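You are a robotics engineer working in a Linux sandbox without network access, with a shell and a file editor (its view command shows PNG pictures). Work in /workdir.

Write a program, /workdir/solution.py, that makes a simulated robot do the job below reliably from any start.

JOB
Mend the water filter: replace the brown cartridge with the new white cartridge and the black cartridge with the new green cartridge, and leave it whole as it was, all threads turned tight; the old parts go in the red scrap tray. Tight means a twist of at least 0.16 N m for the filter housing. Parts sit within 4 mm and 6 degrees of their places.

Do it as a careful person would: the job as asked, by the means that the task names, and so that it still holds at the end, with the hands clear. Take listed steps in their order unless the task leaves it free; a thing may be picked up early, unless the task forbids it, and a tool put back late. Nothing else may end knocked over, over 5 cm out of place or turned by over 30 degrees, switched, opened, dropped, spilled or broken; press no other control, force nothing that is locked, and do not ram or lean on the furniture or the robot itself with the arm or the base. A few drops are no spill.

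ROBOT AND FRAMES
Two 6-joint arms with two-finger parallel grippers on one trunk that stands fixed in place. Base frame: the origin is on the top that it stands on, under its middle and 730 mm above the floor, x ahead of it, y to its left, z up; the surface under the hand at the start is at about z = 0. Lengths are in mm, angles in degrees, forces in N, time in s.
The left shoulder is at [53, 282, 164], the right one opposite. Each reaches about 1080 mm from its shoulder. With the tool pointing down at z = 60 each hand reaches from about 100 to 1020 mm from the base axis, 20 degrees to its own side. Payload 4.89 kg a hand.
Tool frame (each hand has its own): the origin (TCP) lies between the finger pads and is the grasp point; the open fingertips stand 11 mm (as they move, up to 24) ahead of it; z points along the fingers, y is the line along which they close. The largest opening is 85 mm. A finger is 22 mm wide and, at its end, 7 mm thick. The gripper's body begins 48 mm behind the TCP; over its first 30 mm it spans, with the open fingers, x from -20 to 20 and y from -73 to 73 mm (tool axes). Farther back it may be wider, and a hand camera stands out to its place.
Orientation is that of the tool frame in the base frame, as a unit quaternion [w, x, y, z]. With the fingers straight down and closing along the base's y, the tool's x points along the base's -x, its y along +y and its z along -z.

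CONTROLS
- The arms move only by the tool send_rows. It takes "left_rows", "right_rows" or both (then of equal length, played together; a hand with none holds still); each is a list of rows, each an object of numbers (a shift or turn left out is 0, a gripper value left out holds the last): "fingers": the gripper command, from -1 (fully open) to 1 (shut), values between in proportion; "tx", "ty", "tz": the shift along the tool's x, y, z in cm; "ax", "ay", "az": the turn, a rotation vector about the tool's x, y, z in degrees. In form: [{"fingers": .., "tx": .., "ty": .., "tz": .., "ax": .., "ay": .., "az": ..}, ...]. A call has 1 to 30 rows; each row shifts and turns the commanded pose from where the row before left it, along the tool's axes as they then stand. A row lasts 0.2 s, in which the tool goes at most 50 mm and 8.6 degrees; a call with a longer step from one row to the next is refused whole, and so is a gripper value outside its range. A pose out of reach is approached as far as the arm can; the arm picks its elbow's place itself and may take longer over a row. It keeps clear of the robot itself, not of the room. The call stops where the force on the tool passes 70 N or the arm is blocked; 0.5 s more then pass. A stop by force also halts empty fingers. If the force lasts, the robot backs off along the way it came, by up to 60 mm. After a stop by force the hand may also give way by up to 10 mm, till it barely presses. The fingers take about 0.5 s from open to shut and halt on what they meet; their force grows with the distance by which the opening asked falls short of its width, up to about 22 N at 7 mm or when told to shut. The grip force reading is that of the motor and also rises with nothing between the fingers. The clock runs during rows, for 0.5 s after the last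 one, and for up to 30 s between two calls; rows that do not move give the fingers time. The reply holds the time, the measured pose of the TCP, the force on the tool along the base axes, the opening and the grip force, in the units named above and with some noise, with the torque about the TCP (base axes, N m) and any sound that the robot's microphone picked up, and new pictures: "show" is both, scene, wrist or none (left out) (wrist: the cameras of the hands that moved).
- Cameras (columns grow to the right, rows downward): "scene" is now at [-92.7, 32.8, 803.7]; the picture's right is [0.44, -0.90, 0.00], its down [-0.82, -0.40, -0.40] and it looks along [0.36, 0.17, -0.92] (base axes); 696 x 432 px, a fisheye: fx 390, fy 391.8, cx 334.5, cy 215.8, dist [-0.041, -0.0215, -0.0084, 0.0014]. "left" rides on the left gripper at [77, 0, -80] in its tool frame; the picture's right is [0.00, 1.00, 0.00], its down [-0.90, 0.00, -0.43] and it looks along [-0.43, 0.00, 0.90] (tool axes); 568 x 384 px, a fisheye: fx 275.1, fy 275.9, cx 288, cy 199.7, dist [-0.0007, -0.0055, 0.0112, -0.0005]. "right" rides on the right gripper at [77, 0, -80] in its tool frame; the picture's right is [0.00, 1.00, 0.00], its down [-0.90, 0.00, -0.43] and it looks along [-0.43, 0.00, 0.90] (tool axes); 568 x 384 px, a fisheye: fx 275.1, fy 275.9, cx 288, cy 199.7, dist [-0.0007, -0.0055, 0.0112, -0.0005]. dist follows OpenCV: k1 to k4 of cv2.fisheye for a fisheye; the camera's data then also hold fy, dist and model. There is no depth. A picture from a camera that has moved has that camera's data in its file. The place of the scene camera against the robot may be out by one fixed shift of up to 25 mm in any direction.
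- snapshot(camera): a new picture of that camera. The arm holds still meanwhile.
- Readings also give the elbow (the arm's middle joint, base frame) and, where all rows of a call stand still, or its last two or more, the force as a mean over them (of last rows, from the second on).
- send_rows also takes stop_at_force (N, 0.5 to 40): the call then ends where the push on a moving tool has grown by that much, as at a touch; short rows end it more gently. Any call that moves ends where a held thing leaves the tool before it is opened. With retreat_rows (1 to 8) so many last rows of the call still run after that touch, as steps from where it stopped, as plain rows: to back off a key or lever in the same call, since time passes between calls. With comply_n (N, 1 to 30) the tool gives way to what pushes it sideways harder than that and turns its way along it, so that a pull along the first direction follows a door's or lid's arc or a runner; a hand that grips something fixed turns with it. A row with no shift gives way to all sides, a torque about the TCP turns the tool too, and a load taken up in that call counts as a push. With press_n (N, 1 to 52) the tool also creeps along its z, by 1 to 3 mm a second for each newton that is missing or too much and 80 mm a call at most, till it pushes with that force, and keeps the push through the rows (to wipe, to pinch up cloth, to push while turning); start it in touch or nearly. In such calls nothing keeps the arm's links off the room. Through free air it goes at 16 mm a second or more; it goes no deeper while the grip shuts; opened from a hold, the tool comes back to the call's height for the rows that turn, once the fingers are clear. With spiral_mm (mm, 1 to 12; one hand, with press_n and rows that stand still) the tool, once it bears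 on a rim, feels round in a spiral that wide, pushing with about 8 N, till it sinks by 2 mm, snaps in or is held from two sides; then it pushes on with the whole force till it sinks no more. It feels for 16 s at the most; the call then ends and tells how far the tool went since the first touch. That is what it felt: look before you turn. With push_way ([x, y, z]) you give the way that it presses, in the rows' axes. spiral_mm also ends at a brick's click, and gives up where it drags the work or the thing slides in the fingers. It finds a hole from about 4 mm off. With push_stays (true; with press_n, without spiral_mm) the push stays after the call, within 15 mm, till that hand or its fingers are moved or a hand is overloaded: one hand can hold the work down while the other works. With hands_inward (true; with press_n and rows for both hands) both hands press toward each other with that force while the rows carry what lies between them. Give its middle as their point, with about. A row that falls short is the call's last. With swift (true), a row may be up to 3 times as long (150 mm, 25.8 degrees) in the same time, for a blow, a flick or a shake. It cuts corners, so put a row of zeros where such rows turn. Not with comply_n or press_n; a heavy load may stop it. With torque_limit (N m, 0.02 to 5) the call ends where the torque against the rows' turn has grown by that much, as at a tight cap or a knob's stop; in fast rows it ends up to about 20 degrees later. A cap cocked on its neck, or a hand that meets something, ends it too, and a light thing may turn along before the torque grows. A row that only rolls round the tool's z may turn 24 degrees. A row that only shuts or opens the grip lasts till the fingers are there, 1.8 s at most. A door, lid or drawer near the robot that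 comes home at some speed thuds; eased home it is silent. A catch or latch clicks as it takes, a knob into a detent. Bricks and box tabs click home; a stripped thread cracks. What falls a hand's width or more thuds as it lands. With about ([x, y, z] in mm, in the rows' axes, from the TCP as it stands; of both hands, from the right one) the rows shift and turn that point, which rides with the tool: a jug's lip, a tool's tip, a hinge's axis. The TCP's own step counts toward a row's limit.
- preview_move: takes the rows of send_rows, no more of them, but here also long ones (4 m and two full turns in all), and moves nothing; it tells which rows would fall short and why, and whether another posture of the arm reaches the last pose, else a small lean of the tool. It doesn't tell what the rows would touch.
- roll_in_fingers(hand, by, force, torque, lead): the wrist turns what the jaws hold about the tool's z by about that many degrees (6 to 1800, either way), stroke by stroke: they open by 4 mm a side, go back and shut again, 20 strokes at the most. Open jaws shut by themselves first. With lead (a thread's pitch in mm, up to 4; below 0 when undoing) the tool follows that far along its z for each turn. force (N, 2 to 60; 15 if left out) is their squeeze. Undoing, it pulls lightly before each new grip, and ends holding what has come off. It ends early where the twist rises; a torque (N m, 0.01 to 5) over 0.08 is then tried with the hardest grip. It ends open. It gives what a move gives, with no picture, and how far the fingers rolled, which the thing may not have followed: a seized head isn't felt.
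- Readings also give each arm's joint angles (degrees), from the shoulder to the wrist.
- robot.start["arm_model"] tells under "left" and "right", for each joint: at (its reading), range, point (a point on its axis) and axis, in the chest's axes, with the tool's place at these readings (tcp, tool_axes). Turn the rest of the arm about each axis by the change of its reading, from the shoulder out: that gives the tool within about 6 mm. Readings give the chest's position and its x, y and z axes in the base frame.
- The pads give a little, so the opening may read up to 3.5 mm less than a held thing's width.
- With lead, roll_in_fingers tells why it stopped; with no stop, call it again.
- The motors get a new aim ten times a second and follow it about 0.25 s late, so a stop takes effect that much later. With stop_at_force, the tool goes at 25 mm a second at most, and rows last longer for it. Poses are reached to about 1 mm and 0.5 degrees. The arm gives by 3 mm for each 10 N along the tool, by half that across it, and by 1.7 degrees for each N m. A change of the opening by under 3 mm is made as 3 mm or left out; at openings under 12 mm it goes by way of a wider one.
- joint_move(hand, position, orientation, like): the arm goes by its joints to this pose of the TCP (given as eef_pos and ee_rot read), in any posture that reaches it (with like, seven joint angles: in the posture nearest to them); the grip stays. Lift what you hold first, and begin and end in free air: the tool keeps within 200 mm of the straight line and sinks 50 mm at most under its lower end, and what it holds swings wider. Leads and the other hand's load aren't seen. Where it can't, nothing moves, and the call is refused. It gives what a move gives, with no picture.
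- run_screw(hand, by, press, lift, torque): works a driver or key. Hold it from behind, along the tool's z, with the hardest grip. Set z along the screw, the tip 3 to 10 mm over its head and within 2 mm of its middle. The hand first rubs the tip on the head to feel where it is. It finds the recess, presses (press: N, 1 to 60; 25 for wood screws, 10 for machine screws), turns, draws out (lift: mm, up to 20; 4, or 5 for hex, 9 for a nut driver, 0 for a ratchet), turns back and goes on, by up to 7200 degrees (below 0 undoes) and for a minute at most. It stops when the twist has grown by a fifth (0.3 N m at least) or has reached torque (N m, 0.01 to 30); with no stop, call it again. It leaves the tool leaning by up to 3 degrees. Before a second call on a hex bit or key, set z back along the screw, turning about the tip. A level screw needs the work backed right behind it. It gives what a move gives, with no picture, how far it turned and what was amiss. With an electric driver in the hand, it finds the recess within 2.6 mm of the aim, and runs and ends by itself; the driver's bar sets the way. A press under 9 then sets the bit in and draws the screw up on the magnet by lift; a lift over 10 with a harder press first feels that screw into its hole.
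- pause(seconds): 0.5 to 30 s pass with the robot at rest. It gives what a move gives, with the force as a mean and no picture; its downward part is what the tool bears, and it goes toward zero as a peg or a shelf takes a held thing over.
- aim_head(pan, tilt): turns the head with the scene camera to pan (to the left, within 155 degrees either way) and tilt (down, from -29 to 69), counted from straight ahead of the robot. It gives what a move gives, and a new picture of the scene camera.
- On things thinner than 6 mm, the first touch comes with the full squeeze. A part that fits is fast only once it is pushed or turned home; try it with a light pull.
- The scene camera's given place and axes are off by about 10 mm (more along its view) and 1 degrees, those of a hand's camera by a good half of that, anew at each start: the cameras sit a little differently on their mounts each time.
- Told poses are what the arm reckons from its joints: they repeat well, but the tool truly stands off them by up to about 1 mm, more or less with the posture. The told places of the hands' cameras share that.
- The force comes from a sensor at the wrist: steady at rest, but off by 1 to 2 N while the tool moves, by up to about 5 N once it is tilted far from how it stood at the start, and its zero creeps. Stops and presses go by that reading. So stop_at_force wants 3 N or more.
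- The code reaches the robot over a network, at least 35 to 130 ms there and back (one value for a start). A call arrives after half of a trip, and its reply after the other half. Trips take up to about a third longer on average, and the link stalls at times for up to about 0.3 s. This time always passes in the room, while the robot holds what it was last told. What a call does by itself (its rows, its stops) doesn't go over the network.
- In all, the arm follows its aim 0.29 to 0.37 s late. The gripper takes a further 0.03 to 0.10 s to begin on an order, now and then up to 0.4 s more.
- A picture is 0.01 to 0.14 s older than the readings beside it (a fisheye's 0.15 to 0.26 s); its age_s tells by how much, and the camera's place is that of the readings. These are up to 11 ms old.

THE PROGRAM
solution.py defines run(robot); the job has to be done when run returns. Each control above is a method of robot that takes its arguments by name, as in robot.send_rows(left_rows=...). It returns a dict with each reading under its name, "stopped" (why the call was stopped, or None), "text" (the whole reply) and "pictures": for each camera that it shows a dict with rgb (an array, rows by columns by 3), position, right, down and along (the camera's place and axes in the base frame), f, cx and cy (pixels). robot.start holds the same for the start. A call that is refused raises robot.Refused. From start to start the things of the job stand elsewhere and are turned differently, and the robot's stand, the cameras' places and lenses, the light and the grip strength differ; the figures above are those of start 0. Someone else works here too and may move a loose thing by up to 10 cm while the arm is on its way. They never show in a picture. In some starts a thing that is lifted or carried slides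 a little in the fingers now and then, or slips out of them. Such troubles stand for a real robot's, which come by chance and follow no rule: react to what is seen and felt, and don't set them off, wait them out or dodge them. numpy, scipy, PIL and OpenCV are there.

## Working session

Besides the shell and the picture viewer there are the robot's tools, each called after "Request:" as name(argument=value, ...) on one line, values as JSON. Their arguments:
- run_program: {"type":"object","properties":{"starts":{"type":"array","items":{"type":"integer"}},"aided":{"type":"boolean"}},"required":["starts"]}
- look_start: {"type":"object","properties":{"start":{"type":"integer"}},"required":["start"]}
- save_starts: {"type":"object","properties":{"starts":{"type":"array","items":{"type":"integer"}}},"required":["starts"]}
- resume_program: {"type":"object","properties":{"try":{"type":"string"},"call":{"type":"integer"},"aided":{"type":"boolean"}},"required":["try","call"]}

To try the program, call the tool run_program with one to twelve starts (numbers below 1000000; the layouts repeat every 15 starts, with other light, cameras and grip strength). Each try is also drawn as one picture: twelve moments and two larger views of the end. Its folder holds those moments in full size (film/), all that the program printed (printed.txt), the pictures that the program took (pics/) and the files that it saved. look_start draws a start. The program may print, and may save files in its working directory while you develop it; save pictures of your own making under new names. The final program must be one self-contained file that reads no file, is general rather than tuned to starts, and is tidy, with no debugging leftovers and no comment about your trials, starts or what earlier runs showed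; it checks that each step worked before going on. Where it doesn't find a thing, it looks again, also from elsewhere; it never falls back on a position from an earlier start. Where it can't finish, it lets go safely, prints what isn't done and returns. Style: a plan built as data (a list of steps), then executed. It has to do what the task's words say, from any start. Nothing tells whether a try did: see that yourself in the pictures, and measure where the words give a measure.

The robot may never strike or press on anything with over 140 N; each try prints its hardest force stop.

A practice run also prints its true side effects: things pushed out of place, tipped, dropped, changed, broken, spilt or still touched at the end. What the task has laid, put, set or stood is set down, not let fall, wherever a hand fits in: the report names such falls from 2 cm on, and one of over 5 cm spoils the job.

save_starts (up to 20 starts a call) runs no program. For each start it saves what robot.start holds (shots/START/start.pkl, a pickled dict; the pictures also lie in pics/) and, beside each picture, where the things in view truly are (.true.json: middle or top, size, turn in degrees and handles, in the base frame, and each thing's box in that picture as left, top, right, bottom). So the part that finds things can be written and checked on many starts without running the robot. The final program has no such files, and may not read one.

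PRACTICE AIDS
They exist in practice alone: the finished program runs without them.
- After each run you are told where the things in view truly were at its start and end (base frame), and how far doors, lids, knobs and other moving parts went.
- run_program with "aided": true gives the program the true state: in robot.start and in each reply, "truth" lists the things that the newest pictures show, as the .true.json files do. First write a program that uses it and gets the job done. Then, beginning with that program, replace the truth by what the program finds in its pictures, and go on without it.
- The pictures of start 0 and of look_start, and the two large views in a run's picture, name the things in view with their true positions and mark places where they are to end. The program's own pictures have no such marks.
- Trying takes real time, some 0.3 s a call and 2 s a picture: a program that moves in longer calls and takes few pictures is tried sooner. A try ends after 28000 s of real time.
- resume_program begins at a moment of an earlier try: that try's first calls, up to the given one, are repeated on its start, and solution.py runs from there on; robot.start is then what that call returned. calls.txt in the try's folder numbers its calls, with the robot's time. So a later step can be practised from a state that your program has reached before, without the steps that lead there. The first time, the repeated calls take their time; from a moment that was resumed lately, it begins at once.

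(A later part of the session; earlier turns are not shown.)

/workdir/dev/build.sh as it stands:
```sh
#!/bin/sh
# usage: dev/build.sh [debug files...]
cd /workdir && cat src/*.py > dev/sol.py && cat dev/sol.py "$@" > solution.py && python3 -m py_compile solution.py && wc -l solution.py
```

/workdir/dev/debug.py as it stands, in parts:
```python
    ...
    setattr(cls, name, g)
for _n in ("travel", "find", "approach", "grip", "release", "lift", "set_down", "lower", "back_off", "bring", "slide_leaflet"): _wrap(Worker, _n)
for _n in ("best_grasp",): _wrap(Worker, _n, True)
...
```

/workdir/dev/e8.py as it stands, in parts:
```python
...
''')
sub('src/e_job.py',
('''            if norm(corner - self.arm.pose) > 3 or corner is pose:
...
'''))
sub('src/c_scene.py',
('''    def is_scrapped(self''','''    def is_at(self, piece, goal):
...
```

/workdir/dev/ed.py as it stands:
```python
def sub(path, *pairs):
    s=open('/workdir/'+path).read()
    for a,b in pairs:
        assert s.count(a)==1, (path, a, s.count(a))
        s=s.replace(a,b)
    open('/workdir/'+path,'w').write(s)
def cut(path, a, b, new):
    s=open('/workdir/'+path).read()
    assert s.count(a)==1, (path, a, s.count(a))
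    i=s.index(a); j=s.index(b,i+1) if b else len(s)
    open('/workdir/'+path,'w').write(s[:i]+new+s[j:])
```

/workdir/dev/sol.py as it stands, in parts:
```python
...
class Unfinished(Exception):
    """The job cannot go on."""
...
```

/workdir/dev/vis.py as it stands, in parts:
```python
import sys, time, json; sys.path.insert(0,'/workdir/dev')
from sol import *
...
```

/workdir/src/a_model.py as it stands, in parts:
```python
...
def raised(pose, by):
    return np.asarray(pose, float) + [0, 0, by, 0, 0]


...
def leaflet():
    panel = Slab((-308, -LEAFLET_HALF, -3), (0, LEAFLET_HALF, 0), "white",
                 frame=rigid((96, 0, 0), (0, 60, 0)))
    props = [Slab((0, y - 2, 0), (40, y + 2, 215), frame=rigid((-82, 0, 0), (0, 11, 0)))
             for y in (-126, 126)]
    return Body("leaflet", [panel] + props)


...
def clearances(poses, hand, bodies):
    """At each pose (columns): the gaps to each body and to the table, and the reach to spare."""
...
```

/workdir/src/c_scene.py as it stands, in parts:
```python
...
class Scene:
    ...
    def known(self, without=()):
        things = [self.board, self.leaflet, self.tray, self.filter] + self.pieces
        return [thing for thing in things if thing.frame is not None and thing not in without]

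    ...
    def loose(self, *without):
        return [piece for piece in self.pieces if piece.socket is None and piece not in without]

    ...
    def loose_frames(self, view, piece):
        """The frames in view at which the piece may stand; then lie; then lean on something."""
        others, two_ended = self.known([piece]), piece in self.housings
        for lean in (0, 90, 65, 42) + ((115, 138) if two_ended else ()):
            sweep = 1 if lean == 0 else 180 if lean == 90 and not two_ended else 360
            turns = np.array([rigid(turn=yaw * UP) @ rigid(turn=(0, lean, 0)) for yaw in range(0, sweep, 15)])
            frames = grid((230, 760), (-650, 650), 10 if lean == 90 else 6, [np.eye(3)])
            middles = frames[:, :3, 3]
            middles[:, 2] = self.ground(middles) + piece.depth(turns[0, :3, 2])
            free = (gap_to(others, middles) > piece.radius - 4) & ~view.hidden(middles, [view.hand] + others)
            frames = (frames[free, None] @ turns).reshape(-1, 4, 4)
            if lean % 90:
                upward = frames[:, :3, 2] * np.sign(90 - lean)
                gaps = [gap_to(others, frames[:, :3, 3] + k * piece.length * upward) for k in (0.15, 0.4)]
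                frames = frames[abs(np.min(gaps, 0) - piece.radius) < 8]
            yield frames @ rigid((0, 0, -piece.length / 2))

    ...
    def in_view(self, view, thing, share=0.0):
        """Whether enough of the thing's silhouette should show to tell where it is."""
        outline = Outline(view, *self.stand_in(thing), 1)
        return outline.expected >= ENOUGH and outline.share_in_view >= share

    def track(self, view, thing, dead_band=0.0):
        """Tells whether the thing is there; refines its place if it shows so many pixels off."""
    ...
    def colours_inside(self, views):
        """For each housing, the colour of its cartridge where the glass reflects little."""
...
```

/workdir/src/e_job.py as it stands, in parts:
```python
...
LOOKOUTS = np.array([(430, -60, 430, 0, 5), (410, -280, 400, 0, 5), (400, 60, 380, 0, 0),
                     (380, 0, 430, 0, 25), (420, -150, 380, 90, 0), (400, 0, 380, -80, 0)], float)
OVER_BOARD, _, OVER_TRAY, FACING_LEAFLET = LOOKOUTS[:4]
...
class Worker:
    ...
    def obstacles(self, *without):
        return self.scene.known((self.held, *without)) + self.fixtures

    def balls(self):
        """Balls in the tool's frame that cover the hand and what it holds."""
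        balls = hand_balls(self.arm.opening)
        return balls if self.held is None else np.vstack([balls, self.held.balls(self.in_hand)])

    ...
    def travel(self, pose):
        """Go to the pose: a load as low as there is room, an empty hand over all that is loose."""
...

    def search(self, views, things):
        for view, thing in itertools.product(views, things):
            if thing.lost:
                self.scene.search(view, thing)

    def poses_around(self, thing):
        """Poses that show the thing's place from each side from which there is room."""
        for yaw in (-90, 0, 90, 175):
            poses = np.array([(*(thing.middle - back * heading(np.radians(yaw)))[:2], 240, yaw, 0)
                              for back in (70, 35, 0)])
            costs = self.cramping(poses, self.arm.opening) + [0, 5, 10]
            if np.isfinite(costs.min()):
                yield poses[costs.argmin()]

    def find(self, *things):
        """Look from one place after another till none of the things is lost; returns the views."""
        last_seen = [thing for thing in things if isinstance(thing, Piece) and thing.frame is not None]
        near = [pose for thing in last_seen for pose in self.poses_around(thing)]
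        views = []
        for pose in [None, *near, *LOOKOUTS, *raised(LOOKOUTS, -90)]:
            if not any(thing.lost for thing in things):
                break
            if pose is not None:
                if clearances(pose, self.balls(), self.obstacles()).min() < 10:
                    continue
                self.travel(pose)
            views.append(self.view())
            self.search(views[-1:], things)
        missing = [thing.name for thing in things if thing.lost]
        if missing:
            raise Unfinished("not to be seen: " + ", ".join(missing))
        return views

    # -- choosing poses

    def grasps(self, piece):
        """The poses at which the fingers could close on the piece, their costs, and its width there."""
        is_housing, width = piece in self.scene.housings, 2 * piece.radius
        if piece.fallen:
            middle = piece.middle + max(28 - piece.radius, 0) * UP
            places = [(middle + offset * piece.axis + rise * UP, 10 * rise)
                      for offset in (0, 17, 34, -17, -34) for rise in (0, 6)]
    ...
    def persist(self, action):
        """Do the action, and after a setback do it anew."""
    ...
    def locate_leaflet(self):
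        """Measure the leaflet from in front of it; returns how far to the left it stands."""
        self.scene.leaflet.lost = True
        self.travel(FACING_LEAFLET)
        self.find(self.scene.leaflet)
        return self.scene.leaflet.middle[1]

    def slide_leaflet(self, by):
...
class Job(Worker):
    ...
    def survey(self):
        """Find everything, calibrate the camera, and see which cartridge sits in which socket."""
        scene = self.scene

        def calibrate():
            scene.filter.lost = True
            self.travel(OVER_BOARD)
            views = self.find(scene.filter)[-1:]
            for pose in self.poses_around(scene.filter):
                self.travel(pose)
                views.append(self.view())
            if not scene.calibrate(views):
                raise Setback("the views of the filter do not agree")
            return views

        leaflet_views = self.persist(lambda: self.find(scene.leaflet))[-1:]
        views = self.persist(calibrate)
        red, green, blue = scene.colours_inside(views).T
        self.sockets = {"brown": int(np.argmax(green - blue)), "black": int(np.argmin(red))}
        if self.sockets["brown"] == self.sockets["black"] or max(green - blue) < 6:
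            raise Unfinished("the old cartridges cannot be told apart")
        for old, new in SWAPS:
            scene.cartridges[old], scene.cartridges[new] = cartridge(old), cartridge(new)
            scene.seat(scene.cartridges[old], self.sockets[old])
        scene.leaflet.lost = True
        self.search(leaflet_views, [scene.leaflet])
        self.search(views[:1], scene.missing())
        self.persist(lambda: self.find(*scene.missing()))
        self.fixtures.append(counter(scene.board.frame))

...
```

```bash
cd /workdir && cat > /tmp/e.py <<'EOF'
import sys; sys.path.insert(0,'/workdir/dev')
from ed import *
cut('src/e_job.py','    def search(self, views, things):','    def poses_around','')
cut('src/e_job.py','    def find(self, *things):','    # -- choosing poses','''    def shows_again(self, piece):
        """Whether a piece just sighted shows from another side too, as far as that can be told."""
        doubted = False
        for pose in [pose for pose in self.poses_around(piece) if abs(pose[3] - self.arm.pose[3]) > 45]:
            self.travel(pose)
            view = self.view()
            if self.scene.track(view, piece):
                return True
            doubted = doubted or self.scene.in_view(view, piece)
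        return not doubted

    def search(self, things):
        """Look for the things from here; a loose piece must then show from another side too."""
        view, before = self.view(), {thing: thing.frame for thing in things}
        for thing in [thing for thing in things if self.scene.search(view, thing)]:
            if thing in self.scene.loose() and not self.shows_again(thing):
                thing.frame, thing.lost = before[thing], True

    def find(self, *things):
        """Look from one place after another till none of the things is lost."""
        last_seen = [thing for thing in things if isinstance(thing, Piece) and thing.frame is not None]
        near = [pose for thing in last_seen for pose in self.poses_around(thing)]
        for pose in [None, *near, *LOOKOUTS, *raised(LOOKOUTS, -90)]:
            if not any(thing.lost for thing in things):
                return
            if pose is not None:
                if clearances(pose, self.balls(), self.obstacles()).min() < 10:
                    continue
                self.travel(pose)
            self.search([thing for thing in things if thing.lost])
        missing = [thing.name for thing in things if thing.lost]
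        if missing:
            raise Unfinished("not to be seen: " + ", ".join(missing))

''')
sub('src/e_job.py',
('''            self.travel(OVER_BOARD)
            views = self.find(scene.filter)[-1:]
            for pose''','''            self.travel(OVER_BOARD)
            self.find(scene.filter)
            views = [self.view()]
            for pose'''),
('''        leaflet_views = self.persist(lambda: self.find(scene.leaflet))[-1:]
        views = self.persist(calibrate)
        red, green, blue = scene.colours_inside(views).T
''','''        def find_the_rest():
            self.locate_leaflet()
            self.travel(OVER_BOARD)
            self.find(*scene.missing())

        self.persist(lambda: self.find(scene.leaflet))
        red, green, blue = scene.colours_inside(self.persist(calibrate)).T
'''),
('''        scene.leaflet.lost = True
        self.search(leaflet_views, [scene.leaflet])
        self.search(views[:1], scene.missing())
        self.persist(lambda: self.find(*scene.missing()))
''','''        self.persist(find_the_rest)
'''))
sub('src/c_scene.py',
('''        """The frames in view at which the piece may stand; then lie; then lean on something."""
        others, two_ended = self.known([piece]), piece in self.housings
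        for lean in (0, 90, 65, 42) + ((115, 138) if two_ended else ()):
''','''        """The frames in view at which the piece may stand; then lie; then, if it strayed, lean."""
        others, two_ended = self.known([piece]), piece in self.housings
        slants = () if piece.frame is None else (65, 42, 115, 138) if two_ended else (65, 42)
        for lean in (0, 90, *slants):
'''))
EOF
python3 /tmp/e.py && grep -n "\.search(\|\.find(" src/*.py && cat dev/x_drops.py
```

```text
src/c_scene.py:226:                self.search(view, thing)
src/e_job.py:121:        for thing in [thing for thing in things if self.scene.search(view, thing)]:
src/e_job.py:136:            self.search([thing for thing in things if thing.lost])
src/e_job.py:314:        self.find(self.scene.leaflet)
src/e_job.py:399:            self.find(*self.scene.missing())
src/e_job.py:411:                self.find(piece)
src/e_job.py:439:            self.find(scene.filter)
src/e_job.py:451:            self.find(*scene.missing())
src/e_job.py:453:        self.persist(lambda: self.find(scene.leaflet))
src/e_job.py:550:            self.find(*self.scene.missing())
src/e_job.py:569:            self.find(self.scene.leaflet)
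src/e_job.py:583:            self.find(*(piece for piece in pieces.values() if not self.scene.confirm(view, piece)))


# ---- staged random drops (not part of the final program)
_rng = np.random.default_rng()
_D = {"left": None, "n": 0}
_grip = Worker.grip
def _xgrip(self, piece, width):
    _grip(self, piece, width)
    _D["left"] = _rng.uniform(12, 420) if _rng.random() < 0.5 and not piece.fallen and _D["n"] < 4 and _D.get("last") is not piece else None
Worker.grip = _xgrip
_follow = Arm.follow
def _xfollow(self, poses, **o):
    job = _S.get("job")
    if job is None or job.held is None or _D["left"] is None: return _follow(self, poses, **o)
    run = np.cumsum(norm(np.diff(np.vstack([self.pose, poses])[:, :3], axis=0), axis=1))
    if run[-1] < _D["left"] or len(poses) > 28:
        _D["left"] -= run[-1]; return _follow(self, poses, **o)
    k = int(np.searchsorted(run, _D["left"])); _D["left"] = None; _D["n"] += 1; _D["last"] = job.held
    P = poses[:k + 2]; rows = rows_through(self.aim, tool_frame(P))
    for r in rows[k:]: r["fingers"] = 1 - 2 * (job.width + 14) / WIDEST
    _log("######## drop", job.held.name, "foot", carried(tool_frame(poses[k]) @ job.in_hand, (0, 0, 0)))
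    self.send(rows); self.locate(np.vstack([self.pose, P])); self.rest(); self.rest()
    return False
Arm.follow = _xfollow
_search = Scene.search
def _xsearch(self, view, thing):
    r = _search(self, view, thing)
    if isinstance(thing, Piece) or thing.name == "leaflet":
        n = {"leaflet": "filter leaflet"}.get(thing.name, "filter housing" if thing in self.housings else thing.name)
        T = [(t["centre"], t["tilt"]) for t in _S["reply"].get("truth") or [] if t["name"] == n and (n != "filter housing" or abs(t["centre"][2] - 111) > 1)]
        _log("   @@", r and (thing.middle, round(getattr(thing, "lean", 0))), "truth", T)
    return r
Scene.search = _xsearch
```

```bash
cd /workdir && cat > /tmp/e.py <<'EOF'
import sys; sys.path.insert(0,'/workdir/dev')
from ed import *
cut('src/e_job.py','    def shows_again(self, piece):','    # -- choosing poses','''    def roomy(self, poses):
        return (pose for pose in poses if clearances(pose, self.balls(), self.obstacles()).min() >= 10)

    def shows_again(self, piece, yaw):
        """Whether a piece sighted at this yaw shows from another side too, as far as can be told."""
        doubted = False
        for pose in self.roomy(pose for pose in self.poses_around(piece) if abs(pose[3] - yaw) > 45):
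            self.travel(pose)
            view = self.view()
            if self.scene.track(view, piece):
                return True
            doubted = doubted or self.scene.in_view(view, piece)
        return not doubted

    def search(self, things):
        """Look for the things from here; returns those that are still lost."""
        view, yaw, before = self.view(), self.arm.pose[3], {thing: thing.frame for thing in things}
        for thing in [thing for thing in things if self.scene.search(view, thing)]:
            if thing in self.scene.loose() and not self.shows_again(thing, yaw):
                thing.frame, thing.lost = before[thing], True
        return [thing for thing in things if thing.lost]

    def find(self, *things):
        """Look from one place after another till none of the things is lost."""
        lost = [thing for thing in things if thing.lost]
        last_seen = [thing for thing in lost if isinstance(thing, Piece) and thing.frame is not None]
        near = [pose for thing in last_seen for pose in self.poses_around(thing)]
        poses = self.roomy([*near, *LOOKOUTS, *raised(LOOKOUTS, -90)])
        while lost and (lost := self.search(lost)):
            pose = next(poses, None)
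            if pose is None:
                raise Unfinished("not to be seen: " + ", ".join(thing.name for thing in lost))
            self.travel(pose)

''')
EOF
python3 /tmp/e.py && python3 --version && sed -i 's/"travel", "find", /"travel", "find", "shows_again", /' dev/debug.py && dev/build.sh dev/debug.py
```

```text
Python 3.13.15
1870 solution.py
```

Request:
run_program(starts=[2,3,7], aided=true)

```text
start 2: the program ran to its end; ended at 670 s after 407 calls; force stops 0; side effects: none; picture: runs/035_start2/film.png
truly, at the start (base frame, mm): white cartridge middle [609.0, -250.0, 60.0], turned -162.0 degrees; green cartridge middle [460.0, -279.0, 60.0], turned -134.0 degrees; pink cartridge middle [475.0, 125.0, 96.0], turned 90.0 degrees; filter housing middle [475.0, -55.0, 111.0], turned 90.0 degrees; filter housing middle [475.0, 35.0, 111.0], turned 90.0 degrees; filter housing middle [475.0, 125.0, 111.0], turned 90.0 degrees; brown cartridge middle [475.0, -55.0, 96.0], turned 90.0 degrees; black cartridge middle [475.0, 35.0, 96.0], turned 90.0 degrees; purifier scrap top [475.0, 370.0, 16.0], turned 90.0 degrees; red scrap tray middle [475.0, 370.0, 30.0], turned 90.0 degrees; water filter base middle [475.0, 56.0, 75.0], turned 90.0 degrees; grey board middle [475.0, 55.0, 10.0], turned 90.0 degrees; filter leaflet middle [175.0, -24.0, 133.0], turned 93.0 degrees
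truly, at the end (base frame, mm): white cartridge middle [474.0, -57.0, 96.0], turned 14.0 degrees; green cartridge middle [475.0, 33.0, 96.0], turned -104.0 degrees; pink cartridge middle [475.0, 124.0, 96.0], turned 90.0 degrees; filter housing middle [474.0, -56.0, 111.0], turned -145.0 degrees; filter housing middle [475.0, 34.0, 111.0], turned -147.0 degrees; filter housing middle [475.0, 124.0, 111.0], turned 90.0 degrees; brown cartridge middle [436.0, 360.0, 64.0], turned 15.0 degrees; black cartridge middle [517.0, 328.0, 64.0], turned -145.0 degrees; purifier scrap top [475.0, 370.0, 16.0], turned 90.0 degrees; water filter base middle [475.0, 55.0, 75.0], turned 90.0 degrees; filter leaflet middle [175.0, -24.0, 133.0], turned 93.0 degrees; grey board middle [475.0, 55.0, 10.0], turned 90.0 degrees
Trying again: the white cartridge slipped out of the fingers
The filter is mended.

start 3: the program ran to its end; ended at 715 s after 453 calls; force stops 0; side effects: none; picture: runs/035_start3/film.png
truly, at the start (base frame, mm): white cartridge middle [616.0, -319.0, 60.0], turned 36.0 degrees; green cartridge middle [380.0, -140.0, 60.0], turned 139.0 degrees; pink cartridge middle [475.0, 25.0, 96.0], turned 90.0 degrees; filter housing middle [475.0, -155.0, 111.0], turned 90.0 degrees; filter housing middle [475.0, -65.0, 111.0], turned 90.0 degrees; filter housing middle [475.0, 25.0, 111.0], turned 90.0 degrees; brown cartridge middle [475.0, -155.0, 96.0], turned 90.0 degrees; black cartridge middle [475.0, -65.0, 96.0], turned 90.0 degrees; purifier scrap top [475.0, 270.0, 16.0], turned 90.0 degrees; red scrap tray middle [475.0, 270.0, 30.0], turned 90.0 degrees; water filter base middle [475.0, -44.0, 75.0], turned 90.0 degrees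; grey board middle [475.0, -45.0, 10.0], turned 90.0 degrees; filter leaflet middle [184.0, -44.0, 133.0], turned 90.0 degrees
truly, at the end (base frame, mm): white cartridge middle [474.0, -156.0, 96.0], turned 95.0 degrees; green cartridge middle [474.0, -66.0, 96.0], turned 168.0 degrees; pink cartridge middle [474.0, 25.0, 96.0], turned 90.0 degrees; filter housing middle [474.0, -155.0, 111.0], turned -166.0 degrees; filter housing middle [474.0, -65.0, 111.0], turned -170.0 degrees; filter housing middle [474.0, 25.0, 111.0], turned 90.0 degrees; brown cartridge middle [434.0, 258.0, 64.0], turned 87.0 degrees; black cartridge middle [543.0, 230.0, 64.0], turned 119.0 degrees; purifier scrap top [475.0, 271.0, 16.0], turned 90.0 degrees; water filter base middle [474.0, -44.0, 75.0], turned 90.0 degrees; filter leaflet middle [183.0, -42.0, 133.0], turned 90.0 degrees; grey board middle [475.0, -45.0, 10.0], turned 90.0 degrees; red scrap tray middle [475.0, 271.0, 30.0], turned 90.0 degrees
Trying again: the brown cartridge slipped out of the fingers
The filter is mended.

start 7: the program ran to its end; ended at 693 s after 408 calls; force stops 0; side effects: none; picture: runs/035_start7/film.png
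truly, at the start (base frame, mm): white cartridge middle [532.0, -321.0, 60.0], turned -67.0 degrees; green cartridge middle [432.0, -267.0, 60.0], turned -22.0 degrees; pink cartridge middle [475.0, 25.0, 96.0], turned 90.0 degrees; filter housing middle [475.0, -155.0, 111.0], turned 90.0 degrees; filter housing middle [475.0, -65.0, 111.0], turned 90.0 degrees; filter housing middle [475.0, 25.0, 111.0], turned 90.0 degrees; brown cartridge middle [475.0, -155.0, 96.0], turned 90.0 degrees; black cartridge middle [475.0, -65.0, 96.0], turned 90.0 degrees; purifier scrap top [475.0, 270.0, 16.0], turned 90.0 degrees; red scrap tray middle [475.0, 270.0, 30.0], turned 90.0 degrees; water filter base middle [475.0, -43.0, 75.0], turned 90.0 degrees; grey board middle [475.0, -45.0, 10.0], turned 90.0 degrees; filter leaflet middle [198.0, -106.0, 133.0], turned 89.0 degrees
truly, at the end (base frame, mm): white cartridge middle [474.0, -156.0, 96.0], turned 74.0 degrees; green cartridge middle [474.0, -66.0, 96.0], turned -37.0 degrees; pink cartridge middle [475.0, 24.0, 96.0], turned 90.0 degrees; filter housing middle [474.0, -156.0, 111.0], turned -145.0 degrees; filter housing middle [474.0, -66.0, 111.0], turned -157.0 degrees; filter housing middle [475.0, 24.0, 111.0], turned 90.0 degrees; brown cartridge middle [491.0, 257.0, 64.0], turned 90.0 degrees; black cartridge middle [410.0, 314.0, 64.0], turned 89.0 degrees; purifier scrap top [475.0, 270.0, 16.0], turned 90.0 degrees; water filter base middle [475.0, -44.0, 75.0], turned 90.0 degrees; filter leaflet middle [198.0, -106.0, 133.0], turned 89.0 degrees; grey board middle [475.0, -45.0, 10.0], turned 90.0 degrees; red scrap tray middle [475.0, 270.0, 30.0], turned 90.0 degrees
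The filter is mended.
```

```bash
cd /workdir && for s in 2 3; do echo "== $s"; awk '/===== survey/{p=1} /===== unscrew/{if(p)exit} p' runs/035_start$s/log.txt | grep -v "TRAVEL\|> t" | cut -c1-200; done; for s in 2 3; do echo "== $s"; grep -n -B12 -A45 "slipped" runs/035_start$s/log.txt | grep -v "TRAVEL" | cut -c1-190 | head -60; done
```

```text
== 2
===== survey the table t 5.7 cpu 0
FIND leaflet
  search View leaflet -> True cpu 0.3
FIND filter
  search View filter -> True cpu 1.4
calibrate list -> True cpu 0.7
FIND leaflet
  search View leaflet -> True cpu 0.4
FIND scrap tray board white cartridge green cartridge
  search View scrap tray -> True cpu 0.3
  search View board -> True cpu 0.7
  search View white cartridge -> True cpu 0.4
  search View green cartridge -> True cpu 0.3
  SHOWS_AGAIN white cartridge 0.0
    track white cartridge True n87 s0.85 [ 609.3 -249.5   59.5] d [2.  1.4 0. ] err [ 0.3  0.5 -0.5] tilt 0 lean 0.0 rise -36.0
  SHOWS_AGAIN green cartridge 0.0
    track green cartridge True n91 s0.88 [ 460.2 -279.    59.5] d [2.4 0.5 0. ] err [ 0.2 -0.  -0.5] tilt 0 lean 0.0 rise -36.0
mount [4.7, -0.07, -8.25, -0.15, 0.18, 0.77, -0.27] {'brown': 0, 'black': 1} [('board', array([474.7,  54.4,   0. ])), ('leaflet', array([174.6, -24.4,   0. ])), ('scrap tray', array([476.2, 369.1,  1
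== 3
===== survey the table t 5.1 cpu 0
FIND leaflet
  search View leaflet -> True cpu 0.5
FIND filter
  search View filter -> True cpu 0.8
calibrate list -> True cpu 0.7
FIND leaflet
  search View leaflet -> True cpu 0.5
FIND scrap tray board white cartridge green cartridge
  search View scrap tray -> True cpu 0.3
  search View board -> True cpu 0.8
  search View white cartridge -> True cpu 0.4
  search View green cartridge -> True cpu 0.3
  SHOWS_AGAIN white cartridge 0.0
  SHOWS_AGAIN green cartridge 0.0
    track green cartridge True n95 s0.89 [ 380.1 -140.5   59.5] d [-0.3  0.4  0. ] err [ 0.1 -0.5 -0.5] tilt 0 lean 0.0 rise -36.0
mount [0.88, 2.27, -0.31, -0.41, 0.75, -0.55, -0.34] {'brown': 0, 'black': 1} [('board', array([475.4, -44.1,   0. ])), ('leaflet', array([185.1, -45.2,   0. ])), ('scrap tray', array([471.3, 270.3,  
== 2
173-    > t184.5 10 {'stop_at_force': 4.0} [ 610.6 -249.2   90.1  -44.8  -30. ] F [-0.4  0.2  0.6] T 0.010 w 57.3  
174-    > t185.6 picture [ 610.6 -249.2   90.2  -44.8  -30. ]
175-    confirm white cartridge True n136 s0.62 [ 610.4 -250.1   59.5] d [ 0.4 -0.8  0. ] err [ 1.4 -0.1 -0.5] tilt 0 lean 0.0 rise -36.0
176-  GRIP white cartridge 38
177-    > t189.3 1  [ 610.4 -250.2   91.4  -44.8  -30. ] F [-1.3  0.4  3. ] T 0.010 w 37.3  
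178-  LIFT white cartridge
179-    > t190.8 4  [ 610.5 -250.4  118.7  -44.8  -30. ] F [-0.6  0.  -0.9] T 0.000 w 37.3  
180-    > t191.8 picture [ 610.6 -250.4  118.8  -44.8  -30. ]
181-    track_held white cartridge None n101 s0.85 (still n92 s0.44) [ 610.6 -250.3   86.9] d [0. 0. 0.] err [ 1.6 -0.3 -0.1] tilt 0 lean 0.0 rise -36.0
182-  SET_DOWN white cartridge Goal
184-      > t194.5 17  [ 533.1 -138.4  151.1   23.2  -30.2] F [ 0.6 -0.2  1.6] T 0.040 w 0.0 stopped in row 10 : the held thing left the tool 
185:    !! travel Setback the white cartridge slipped out of the fingers
186:  !! set_down Setback the white cartridge slipped out of the fingers
187-  BACK_OFF
188-    RELEASE
189-      > t196.9 1  [ 533.1 -138.4  151.    23.1  -30.1] F [ 1.  -0.5  1.7] T 0.060 w 57.3  
190-    > t198.5 5  [ 532.8 -138.5  205.8   23.1  -30.1] F [0.8 0.  1.5] T 0.000 w 57.3  
191-  FIND white cartridge
192-    > t199.7 picture [ 532.8 -138.5  205.8   23.1  -30.1]
193-    search View white cartridge -> True cpu 0.5
194-    SHOWS_AGAIN white cartridge 23.4
196-        > t204.1 16  [ 555.2 -102.8  239.3  -90.3   -0.1] F [-0.2 -0.2  0.1] T -0.020 w 57.3  
197-        > t204.9 1 {'stop_at_force': 4.0} [ 555.2 -102.8  239.2  -90.2   -0.1] F [ 0.  -0.4 -0.2] T -0.020 w 57.3  
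198-      > t206.0 picture [ 555.2 -102.8  239.2  -90.2   -0.1]
199-      track white cartridge True n89 s0.84 [ 556.  -174.5   59.5] d [ 0.7 -1.3  0. ] err [-0.   0.5 -0.5] tilt 0 lean 0.0 rise -36.0
200-  best_grasp white cartridge Goal -> ([ 556.  -174.5   91.   -75.   -15. ], 38) cpu 0.0
201-  APPROACH white cartridge [ 556.  -174.5   91.   -75.   -15. ] 38
202-    > t207.0 1  [ 555.2 -102.8  239.2  -90.2   -0.1] F [-0.5 -0.1  0.2] T -0.020 w 57.3  
204-      > t208.3 3  [ 555.8 -174.5  179.7  -75.3  -15.2] F [-0.8  0.  -0.6] T 0.020 w 57.3  
205-      > t210.4 4 {'stop_at_force': 4.0} [ 556.2 -174.5  145.5  -75.   -15. ] F [-0.6 -0.3 -0.3] T 0.010 w 57.3  
206-    > t211.4 picture [ 556.1 -174.5  145.6  -75.   -15. ]
207-    confirm white cartridge True n136 s0.89 [ 556.6 -174.6   59.5] d [ 0.6 -0.1  0. ] err [ 0.6  0.4 -0.5] tilt 0 lean 0.0 rise -36.0
208-    > t215.5 10 {'stop_at_force': 4.0} [ 556.4 -174.5   91.1  -75.   -15. ] F [-0.4 -0.1 -0.3] T 0.020 w 57.3  
209-    > t216.6 picture [ 556.4 -174.5   91.   -75.   -15. ]
210-    confirm white cartridge True n142 s0.73 [ 556.7 -174.9   59.5] d [ 0.1 -0.3  0. ] err [ 0.7  0.1 -0.5] tilt 0 lean 0.0 rise -36.0
211-  GRIP white cartridge 38
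212-    > t219.4 1  [ 556.5 -175.    91.3  -74.9  -15.1] F [-0.7  0.  -0.1] T 0.010 w 37.3  
213-  LIFT white cartridge
214-    > t220.9 4  [ 556.3 -175.1  118.9  -74.9  -15. ] F [-0.5 -0.1 -1.5] T 0.000 w 37.3  
215-    > t222.0 picture [ 556.4 -175.1  118.7  -74.9  -15. ]
216-    track_held white cartridge None n99 s0.92 (still n97 s0.69) [ 556.6 -175.    86.9] d [0. 0. 0.] err [ 0.6 -1.  -0.1] tilt 0 lean 0.1 rise -36.0
217-  SET_DOWN white cartridge Goal
219-      > t223.5 3  [ 585.1 -156.5  127.2  -56.8  -15.1] F [-0.8 -0.4 -0.9] T 0.020 w 37.3  
220-      > t226.4 11  [584.8 -79.5 164.4  21.3 -14.9] F [ 0.4  0.  -0.2] T 0.010 w 37.3  
221-      > t228.2 6  [474.1 -55.7 176.   45.  -14.7] F [ 0.8 -0.2  0.3] T 0.020 w 37.3  
222-      > t229.1 1 {'stop_at_force': 4.0} [474.  -55.8 176.6  45.  -15.3] F [ 0.6 -0.1  0.4] T 0.010 w 37.3  
223-    > t230.2 picture [474.  -55.8 176.6  45.  -15.3]
224-    track_held white cartridge None n36 s0.83 (still n51 s0.29) [473.7 -55.4 144.8] d [0. 0. 0.] err [ 0.7  1.6 -0.2] tilt 0 lean 0.5 rise -36.0
225-    track filter True n153 s0.94 [475.1  35.8  12. ] d [0.5 0.7 0. ] err [0.2 0.8] tilt 0 yaw 90.0 yaw -0.3
226-    LOWER [475.  -54.6 127.3  45.  -15.1] 6 ((2.5, 0), (-2.5, 0), (0, 2.5), (0, -2.5))
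227-      > t235.1 15 {'stop_at_force': 4.0} [474.7 -54.4 132.6  45.  -15.3] F [1.  0.3 0.6] T 0.030 w 37.3  
228-      > t237.4 12 {'stop_at_force': 4.0} [474.9 -54.3 127.5  45.  -15.3] F [1.1 0.2 2.1] T 0.040 w 37.3 stopped in row 9 : touch 
229-    RELEASE
230-      > t238.5 1  [474.9 -54.3 127.4  45.  -15.3] F [0.6 0.1 1.6] T 0.020 w 58.0  
231-    > t240.2 5  [474.2 -54.7 183.1  45.  -15.3] F [ 0.8 -0.2  1. ] T 0.010 w 58.0  
== 3
130-    confirm brown cartridge True n104 s0.92 [ 474.9 -154.8   95.7] d [ 0.1  0.2 -0.2] err [ 0.9  0.2 -0.3] tilt 0 lean 0.0 rise 0.2
131-  GRIP brown cartridge 38
132-    > t140.5 1  [ 475.1 -155.   127.8 -239.8    0.3] F [-0.2 -0.3  0.6] T -0.010 w 36.8  
133-  LIFT brown cartridge
134-    > t142.6 7  [ 474.7 -155.2  176.8 -239.8    0.3] F [ 0.  -0.1 -1.6] T -0.010 w 36.0  
135-    > t143.6 picture [ 474.8 -155.2  176.6 -239.8    0.3]
136-    track_held brown cartridge None n102 s0.88 (still n85 s0.28) [ 475.7 -155.4  113.2] d [  1.1  -0.4 -31.4] err [ 0.7 -0.4  0.2] tilt 0 lean 0.2 rise 0.2
137-  SET_DOWN brown cartridge Goal
139-      > t146.3 3  [ 474.5 -155.1  235.5 -239.8    0.3] F [ 0.2 -0.4 -1.5] T -0.010 w 36.0  
140-      > t148.2 6  [ 394.9  -92.9  234.3 -239.8    0.3] F [-0.1 -0.6 -0.7] T 0.000 w 36.0  
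141-      > t151.6 14  [ 394.4  173.2  234.2 -239.7    0.3] F [ 0.  -0.8 -0.1] T -0.010 w 0.0 stopped in row 14 : the held thing left the tool 
142:    !! travel Setback the brown cartridge slipped out of the fingers
143:  !! set_down Setback the brown cartridge slipped out of the fingers
144-  BACK_OFF
145-    RELEASE
146-      > t153.9 1  [ 394.4  173.2  234.1 -239.7    0.3] F [ 0.  -0.7 -0.2] T -0.020 w 57.5  
147-  FIND brown cartridge
148-    > t155.8 picture [ 394.4  173.2  234.1 -239.7    0.3]
149-    search View brown cartridge -> True cpu 0.5
150-    SHOWS_AGAIN brown cartridge 120.0
151-  best_grasp brown cartridge Goal -> ([387.5 172.5  91.  105.    0. ], 38) cpu 0.5
152-  APPROACH brown cartridge [387.5 172.5  91.  105.    0. ] 38
153-    > t157.7 1  [ 394.4  173.2  234.1 -239.7    0.3] F [-0.1 -0.6 -0.4] T -0.010 w 57.5  
155-      > t158.9 3  [ 386.1  172.2  178.8 -254.8    0.3] F [ 0.3 -0.1  0.3] T 0.000 w 57.2  
156-      > t160.9 4 {'stop_at_force': 4.0} [ 386.1  172.2  145.1 -254.7    0.3] F [-0.1  0.   0.2] T 0.010 w 57.2  
157-    > t162.0 picture [ 386.1  172.2  145.2 -254.7    0.3]
158-    confirm brown cartridge True n122 s0.85 [387.6 172.4  59.5] d [ 0.1 -0.1  0. ] err [ 0.6  0.4 -0.5] tilt 0 lean 0.0 rise -36.0
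159-    > t167.6 10 {'stop_at_force': 4.0} [ 387.4  172.4   90.9 -254.7    0.3] F [-0.4  0.   0.3] T 0.000 w 57.2  
160-    > t168.7 picture [ 387.4  172.4   91.1 -254.7    0.3]
161-    confirm brown cartridge True n142 s0.86 [387.3 172.6  59.5] d [-0.3  0.2  0. ] err [ 0.3  0.6 -0.5] tilt 0 lean 0.0 rise -36.0
162-  GRIP brown cartridge 38
163-    > t171.4 1  [ 387.4  172.4   91.3 -254.7    0.3] F [0.  0.1 0.5] T 0.010 w 38.0  
164-  LIFT brown cartridge
165-    > t172.8 4  [ 387.1  172.1  119.5 -254.7    0.3] F [ 0.  -0.1 -1.3] T -0.010 w 38.0  
166-    > t173.8 picture [ 387.1  172.2  119.3 -254.7    0.3]
167-    track_held brown cartridge None n104 s0.87 (still n112 s0.62) [387.  172.4  87.5] d [0. 0. 0.] err [ 0.   0.4 -0.5] tilt 0 lean 0.0 rise -36.0
168-  SET_DOWN brown cartridge Goal
170-      > t176.7 5  [ 430.4  255.6  138.7 -254.7    0.3] F [-0.3 -0.6 -0.8] T 0.010 w 38.0  
171-      > t177.9 2 {'stop_at_force': 4.0} [ 430.3  255.6  124.  -254.7    0.3] F [-0.2  0.1  0.1] T -0.010 w 38.0  
172-    > t179.0 picture [ 430.2  255.6  124.  -254.7    0.3]
173-    track_held brown cartridge None n104 s0.88 (still n115 s0.84) [430.1 255.8  92.2] d [0. 0. 0.] err [ 0.1 -0.2  0.2] tilt 0 lean 0.0 rise -36.0
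174-    track scrap tray True n91 s0.84 [475.  272.3  12. ] d [3.7 2.  0. ] err [-0.   1.3] tilt 0 yaw 0.2
175-    LOWER [434.9 258.   95.3 105.    0.3] 25.0 ()
176-      > t183.1 8 {'stop_at_force': 4.0} [ 435.2  258.3  100.3 -254.7    0.3] F [-0.1 -0.1  0. ] T 0.010 w 38.0  
177-      > t185.3 12 {'stop_at_force': 4.0} [ 434.9  258.3   95.4 -254.7    0.3] F [-0.1 -0.2  0.9] T 0.020 w 38.0 stopped in row 8 : touch 
178-    RELEASE
179-      > t186.3 1  [ 434.9  258.3   95.4 -254.7    0.3] F [ 0.  -0.1  0.4] T 0.020 w 58.0  
180-    > t188.0 5  [ 434.7  257.8  150.2 -254.7    0.3] F [ 0.1 -0.3 -0.7] T 0.000 w 58.0  
181-  > t189.0 picture [ 434.7  257.8  149.9 -254.7    0.3]
182-  confirm brown cartridge True n125 s0.82 [435.3 258.4  63.5] d [0.5 0.1 0. ] err [ 1.3  0.4 -0.5] tilt 0 lean 0.0 rise -32.0
183-===== fit the white cartridge t 189.0 cpu 13
184-BRING white cartridge function
185-  FIND
186-  SLIDE_LEAFLET 60
188-      > t193.8 15  [381.4  -0.4 179.9   0.   25.1] F [-0.8  1.7 -0.2] T 0.120 w 58.0  
```

```bash
cd /workdir && for f in $(grep -l "left the tool\|slipped out" runs/0{2[0-9],3[0-9]}_*/log.txt); do if ! grep -q "########" $f; then echo "== $f"; grep -E "track_held|left the tool|slipped out|GRIP" $f | grep -B3 -E "left the tool" | sed 's/^ *//; s/  */ /g' | cut -c1-170; fi; done; echo; echo SLIDES; for f in runs/0{2[0-9],3[0-9]}_*/log.txt; do if ! grep -q "########" $f; then grep -H "track_held" $f | grep -v "d \[0. 0. 0.\]" | sed 's/  */ /g' | cut -c1-190; fi; done
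```

```text
== runs/026_start109/log.txt
track_held black cartridge None n113 s0.35 (still n101 s0.69) [512.7 228. 91.6] d [0. 0. 0.] lean 0.1 rise -0.5
GRIP green cartridge 38
track_held green cartridge None n95 s0.89 (still n94 s0.49) [ 606.9 -251.7 87.6] d [0. 0. 0.] lean 0.1 rise -36.0
> t484.3 7 [ 609.9 -101.5 164.5 -243. 15.7] F [0.5 0.1 0.3] T -0.030 w 26.8 stopped in row 7 : the held thing left the tool 
== runs/028_start117/log.txt
track_held white cartridge None n87 s0.87 (still n89 s0.50) [ 513.9 -206. 86.9] d [0. 0. 0.] lean 0.0 rise -36.0
track_held white cartridge None n28 s0.76 (still n26 s0.32) [474.9 -54.1 144.1] d [0. 0. 0.] lean 0.0 rise -36.0
GRIP housing 1 43.0
> t209.8 4 [ 403.1 -207.3 173.3 60.1 -0.1] F [-0.6 -0.1 0.2] T -0.040 w 0.0 stopped in row 4 : the held thing left the tool 
!! lift Setback the housing 1 slipped out of the fingers
GRIP housing 1 43.0
> t228.2 4 [ 402.1 -207.6 172.8 60.1 -0.1] F [-0.4 0.1 0.8] T -0.040 w 0.0 stopped in row 4 : the held thing left the tool 
== runs/028_start119/log.txt
track_held white cartridge None n26 s0.35 (still n21 s0.65) [ 474.9 -155. 145. ] d [0. 0. 0.] lean 0.4 rise -36.0
GRIP housing 1 43.0
track_held housing 1 None n83 s0.83 (still n81 s0.83) [ 518. -308.5 102.7] d [0. 0. 0.] lean 0.0 rise -36.0
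> t221.1 9 [ 433.2 -296.6 182.3 -240.2 0.4] F [ 0.7 -0.8 0.6] T -0.010 w 0.0 stopped in row 5 : the held thing left the tool 
--
GRIP housing 2 43.0
GRIP housing 2 43.0
GRIP housing 2 43.0
> t417.3 15 [ 473.1 -65.7 247.6 -189.8 0.3] F [ 0.2 -0.7 -0.2] T -0.030 w 0.0 stopped in row 7 : the held thing left the tool 
== runs/034_start124/log.txt
track_held housing 1 None n82 s0.84 (still n82 s0.82) [ 542.9 -361.4 102.7] d [0. 0. 0.] lean 0.3 rise 9.0
GRIP brown cartridge 38
track_held brown cartridge None n87 s0.89 (still n76 s0.40) [ 474.9 -154.2 143.8] d [0. 0. 0.] lean 0.1 rise -0.1
> t145.4 14 [ 344.9 15.5 163.7 -239.9 -0.1] F [-0.5 -0.7 0.5] T 0.000 w 0.0 stopped in row 6 : the held thing left the tool 
--
!! set_down Setback the brown cartridge slipped out of the fingers
GRIP brown cartridge 38
track_held brown cartridge None n89 s0.34 (still n76 s0.51) [345.2 -28. 87.5] d [0. 0. 0.] lean 0.1 rise -36.0
> t170.2 2 [ 344.5 -27.9 159.6 -239.9 -0.2] F [-0.5 -0.8 -0.2] T -0.010 w 0.0 stopped in row 2 : the held thing left the tool 
--
GRIP housing 2 43.0
GRIP housing 2 43.0
GRIP housing 2 43.0
> t438.9 15 [ 474.7 -65.8 244.1 -189.5 0.2] F [-0.5 -0.5 -0.9] T -0.010 w 0.0 stopped in row 7 : the held thing left the tool 
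== runs/035_start2/log.txt
track_held brown cartridge None n102 s0.85 (still n101 s0.83) [437.4 354.7 92.1] d [0. 0. 0.] err [-0.6 1.7 1.1] tilt 0 lean 0.2 rise 0.7
GRIP white cartridge 38
track_held white cartridge None n101 s0.85 (still n92 s0.44) [ 610.6 -250.3 86.9] d [0. 0. 0.] err [ 1.6 -0.3 -0.1] tilt 0 lean 0.0 rise -36.0
> t194.5 17 [ 533.1 -138.4 151.1 23.2 -30.2] F [ 0.6 -0.2 1.6] T 0.040 w 0.0 stopped in row 10 : the held thing left the tool 
== runs/035_start3/log.txt
track_held housing 1 None n80 s0.84 (still n81 s0.53) [ 408.4 -310.4 103.1] d [0. 0. 0.] err [ 0.4 0.6 -0.9] tilt 0 lean 0.6 rise 9.0
GRIP brown cartridge 38
track_held brown cartridge None n102 s0.88 (still n85 s0.28) [ 475.7 -155.4 113.2] d [ 1.1 -0.4 -31.4] err [ 0.7 -0.4 0.2] tilt 0 lean 0.2 rise 0.2
> t151.6 14 [ 394.4 173.2 234.2 -239.7 0.3] F [ 0. -0.8 -0.1] T -0.010 w 0.0 stopped in row 14 : the held thing left the tool 

SLIDES
runs/020_start45/log.txt: track_held housing 1 None n107 s0.04 (still n79 s0.31) [ 430.2 -285.6 97.7] d [ 0.3 0.6 -4.9] err [ 0.2 -0.6 -0.3] tilt 0 lean 0.3 rise 9.4
runs/026_start103/log.txt: track_held brown cartridge None n126 s0.52 (still n94 s0.40) [474.3 -55.9 131.7] d [ -0.1 -0.7 -13.8] lean 0.2 rise 0.3
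runs/026_start104/log.txt: track_held brown cartridge None n94 s0.53 (still n84 s0.47) [459.5 255.2 85.6] d [ 0.5 -0.1 -6.4] lean 0.5 rise -0.1
runs/026_start105/log.txt: track_held white cartridge None n103 s0.92 (still n81 s0.40) [ 591.3 -331.7 63.2] d [ -0. -0.9 -24.2] lean 0.7 rise -36.0
runs/026_start105/log.txt: track_held housing 2 None n112 s0.07 (still n84 s0.39) [ 543.3 -262.6 96.7] d [ 0.5 0.2 -5.9] lean 0.2 rise 9.4
runs/026_start105/log.txt: track_held housing 2 None n86 s0.10 (still n70 s0.33) [476.7 34.9 227.9] d [ 0.8 0.3 -6.3] lean 0.4 rise -36.0
runs/026_start109/log.txt: track_held green cartridge None n117 s0.07 (still n69 s0.16) [661.2 -95.7 52.5] d [0.3 1.7 5.5] lean 96.9 rise -29.0
runs/028_start111/log.txt: track_held black cartridge None n80 s0.44 (still n50 s0.53) [479.9 -75.4 165.1] d [ 6.2 -10.7 20.8] lean 5.1 rise 0.2
runs/028_start111/log.txt: track_held black cartridge None n117 s0.16 (still n103 s0.13) [502.3 260. 77.5] d [-12.3 1. -15.2] lean 5.5 rise 0.2
runs/028_start117/log.txt: track_held green cartridge None n110 s0.48 (still n80 s0.05) [379.7 95.4 74.2] d [ -0.4 1.3 -13.4] lean 0.5 rise -36.0
runs/028_start119/log.txt: track_held housing 2 None n86 s0.05 (still n68 s0.33) [474.7 -66.4 228.1] d [ 0.8 -0.6 -5. ] lean 0.2 rise -36.0
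runs/034_start123/log.txt: track_held housing 2 None n114 s0.04 (still n81 s0.47) [ 516.9 -308.8 96.1] d [-0.2 0.1 -5.9] lean 0.4 rise 9.6
runs/034_start123/log.txt: track_held black cartridge None n84 s0.39 (still n60 s0.40) [474.1 -65.9 127.1] d [ 0.2 -0.6 -17.1] lean 0.9 rise 0.6
runs/034_start125/log.txt: track_held black cartridge None n78 s0.37 (still n61 s0.35) [473.2 36.6 119.4] d [ -0.9 -0.3 -24.5] lean 2.2 rise -0.1
runs/034_start126/log.txt: track_held black cartridge None n80 s0.39 (still n52 s0.37) [473.5 -65.6 130.4] d [ 0.1 -0.6 -14.8] lean 0.6 rise 0.5
runs/034_start131/log.txt: track_held housing 2 None n92 s0.04 (still n72 s0.61) [475.7 34.9 137.1] d [ 1.4 0.2 -0.9] lean 1.1 rise -36.0
runs/035_start3/log.txt: track_held brown cartridge None n102 s0.88 (still n85 s0.28) [ 475.7 -155.4 113.2] d [ 1.1 -0.4 -31.4] err [ 0.7 -0.4 0.2] tilt 0 lean 0.2 rise 0.2
```

```bash
cd /workdir && cat > /tmp/e.py <<'EOF'
import sys; sys.path.insert(0,'/workdir/dev')
from ed import *
sub('src/e_job.py',
('''        doubted = False
        for pose in self.roomy(pose for pose in self.poses_around(piece) if abs(pose[3] - yaw) > 45):
''','''        sides = [pose for pose in [*self.poses_around(piece), *LOOKOUTS] if abs(pose[3] - yaw) > 45]
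        doubted = False
        for pose in itertools.islice(self.roomy(sides), 3):
'''))
EOF
python3 /tmp/e.py
dev/build.sh dev/debug.py dev/x_drops.py
```

```text
1904 solution.py
```

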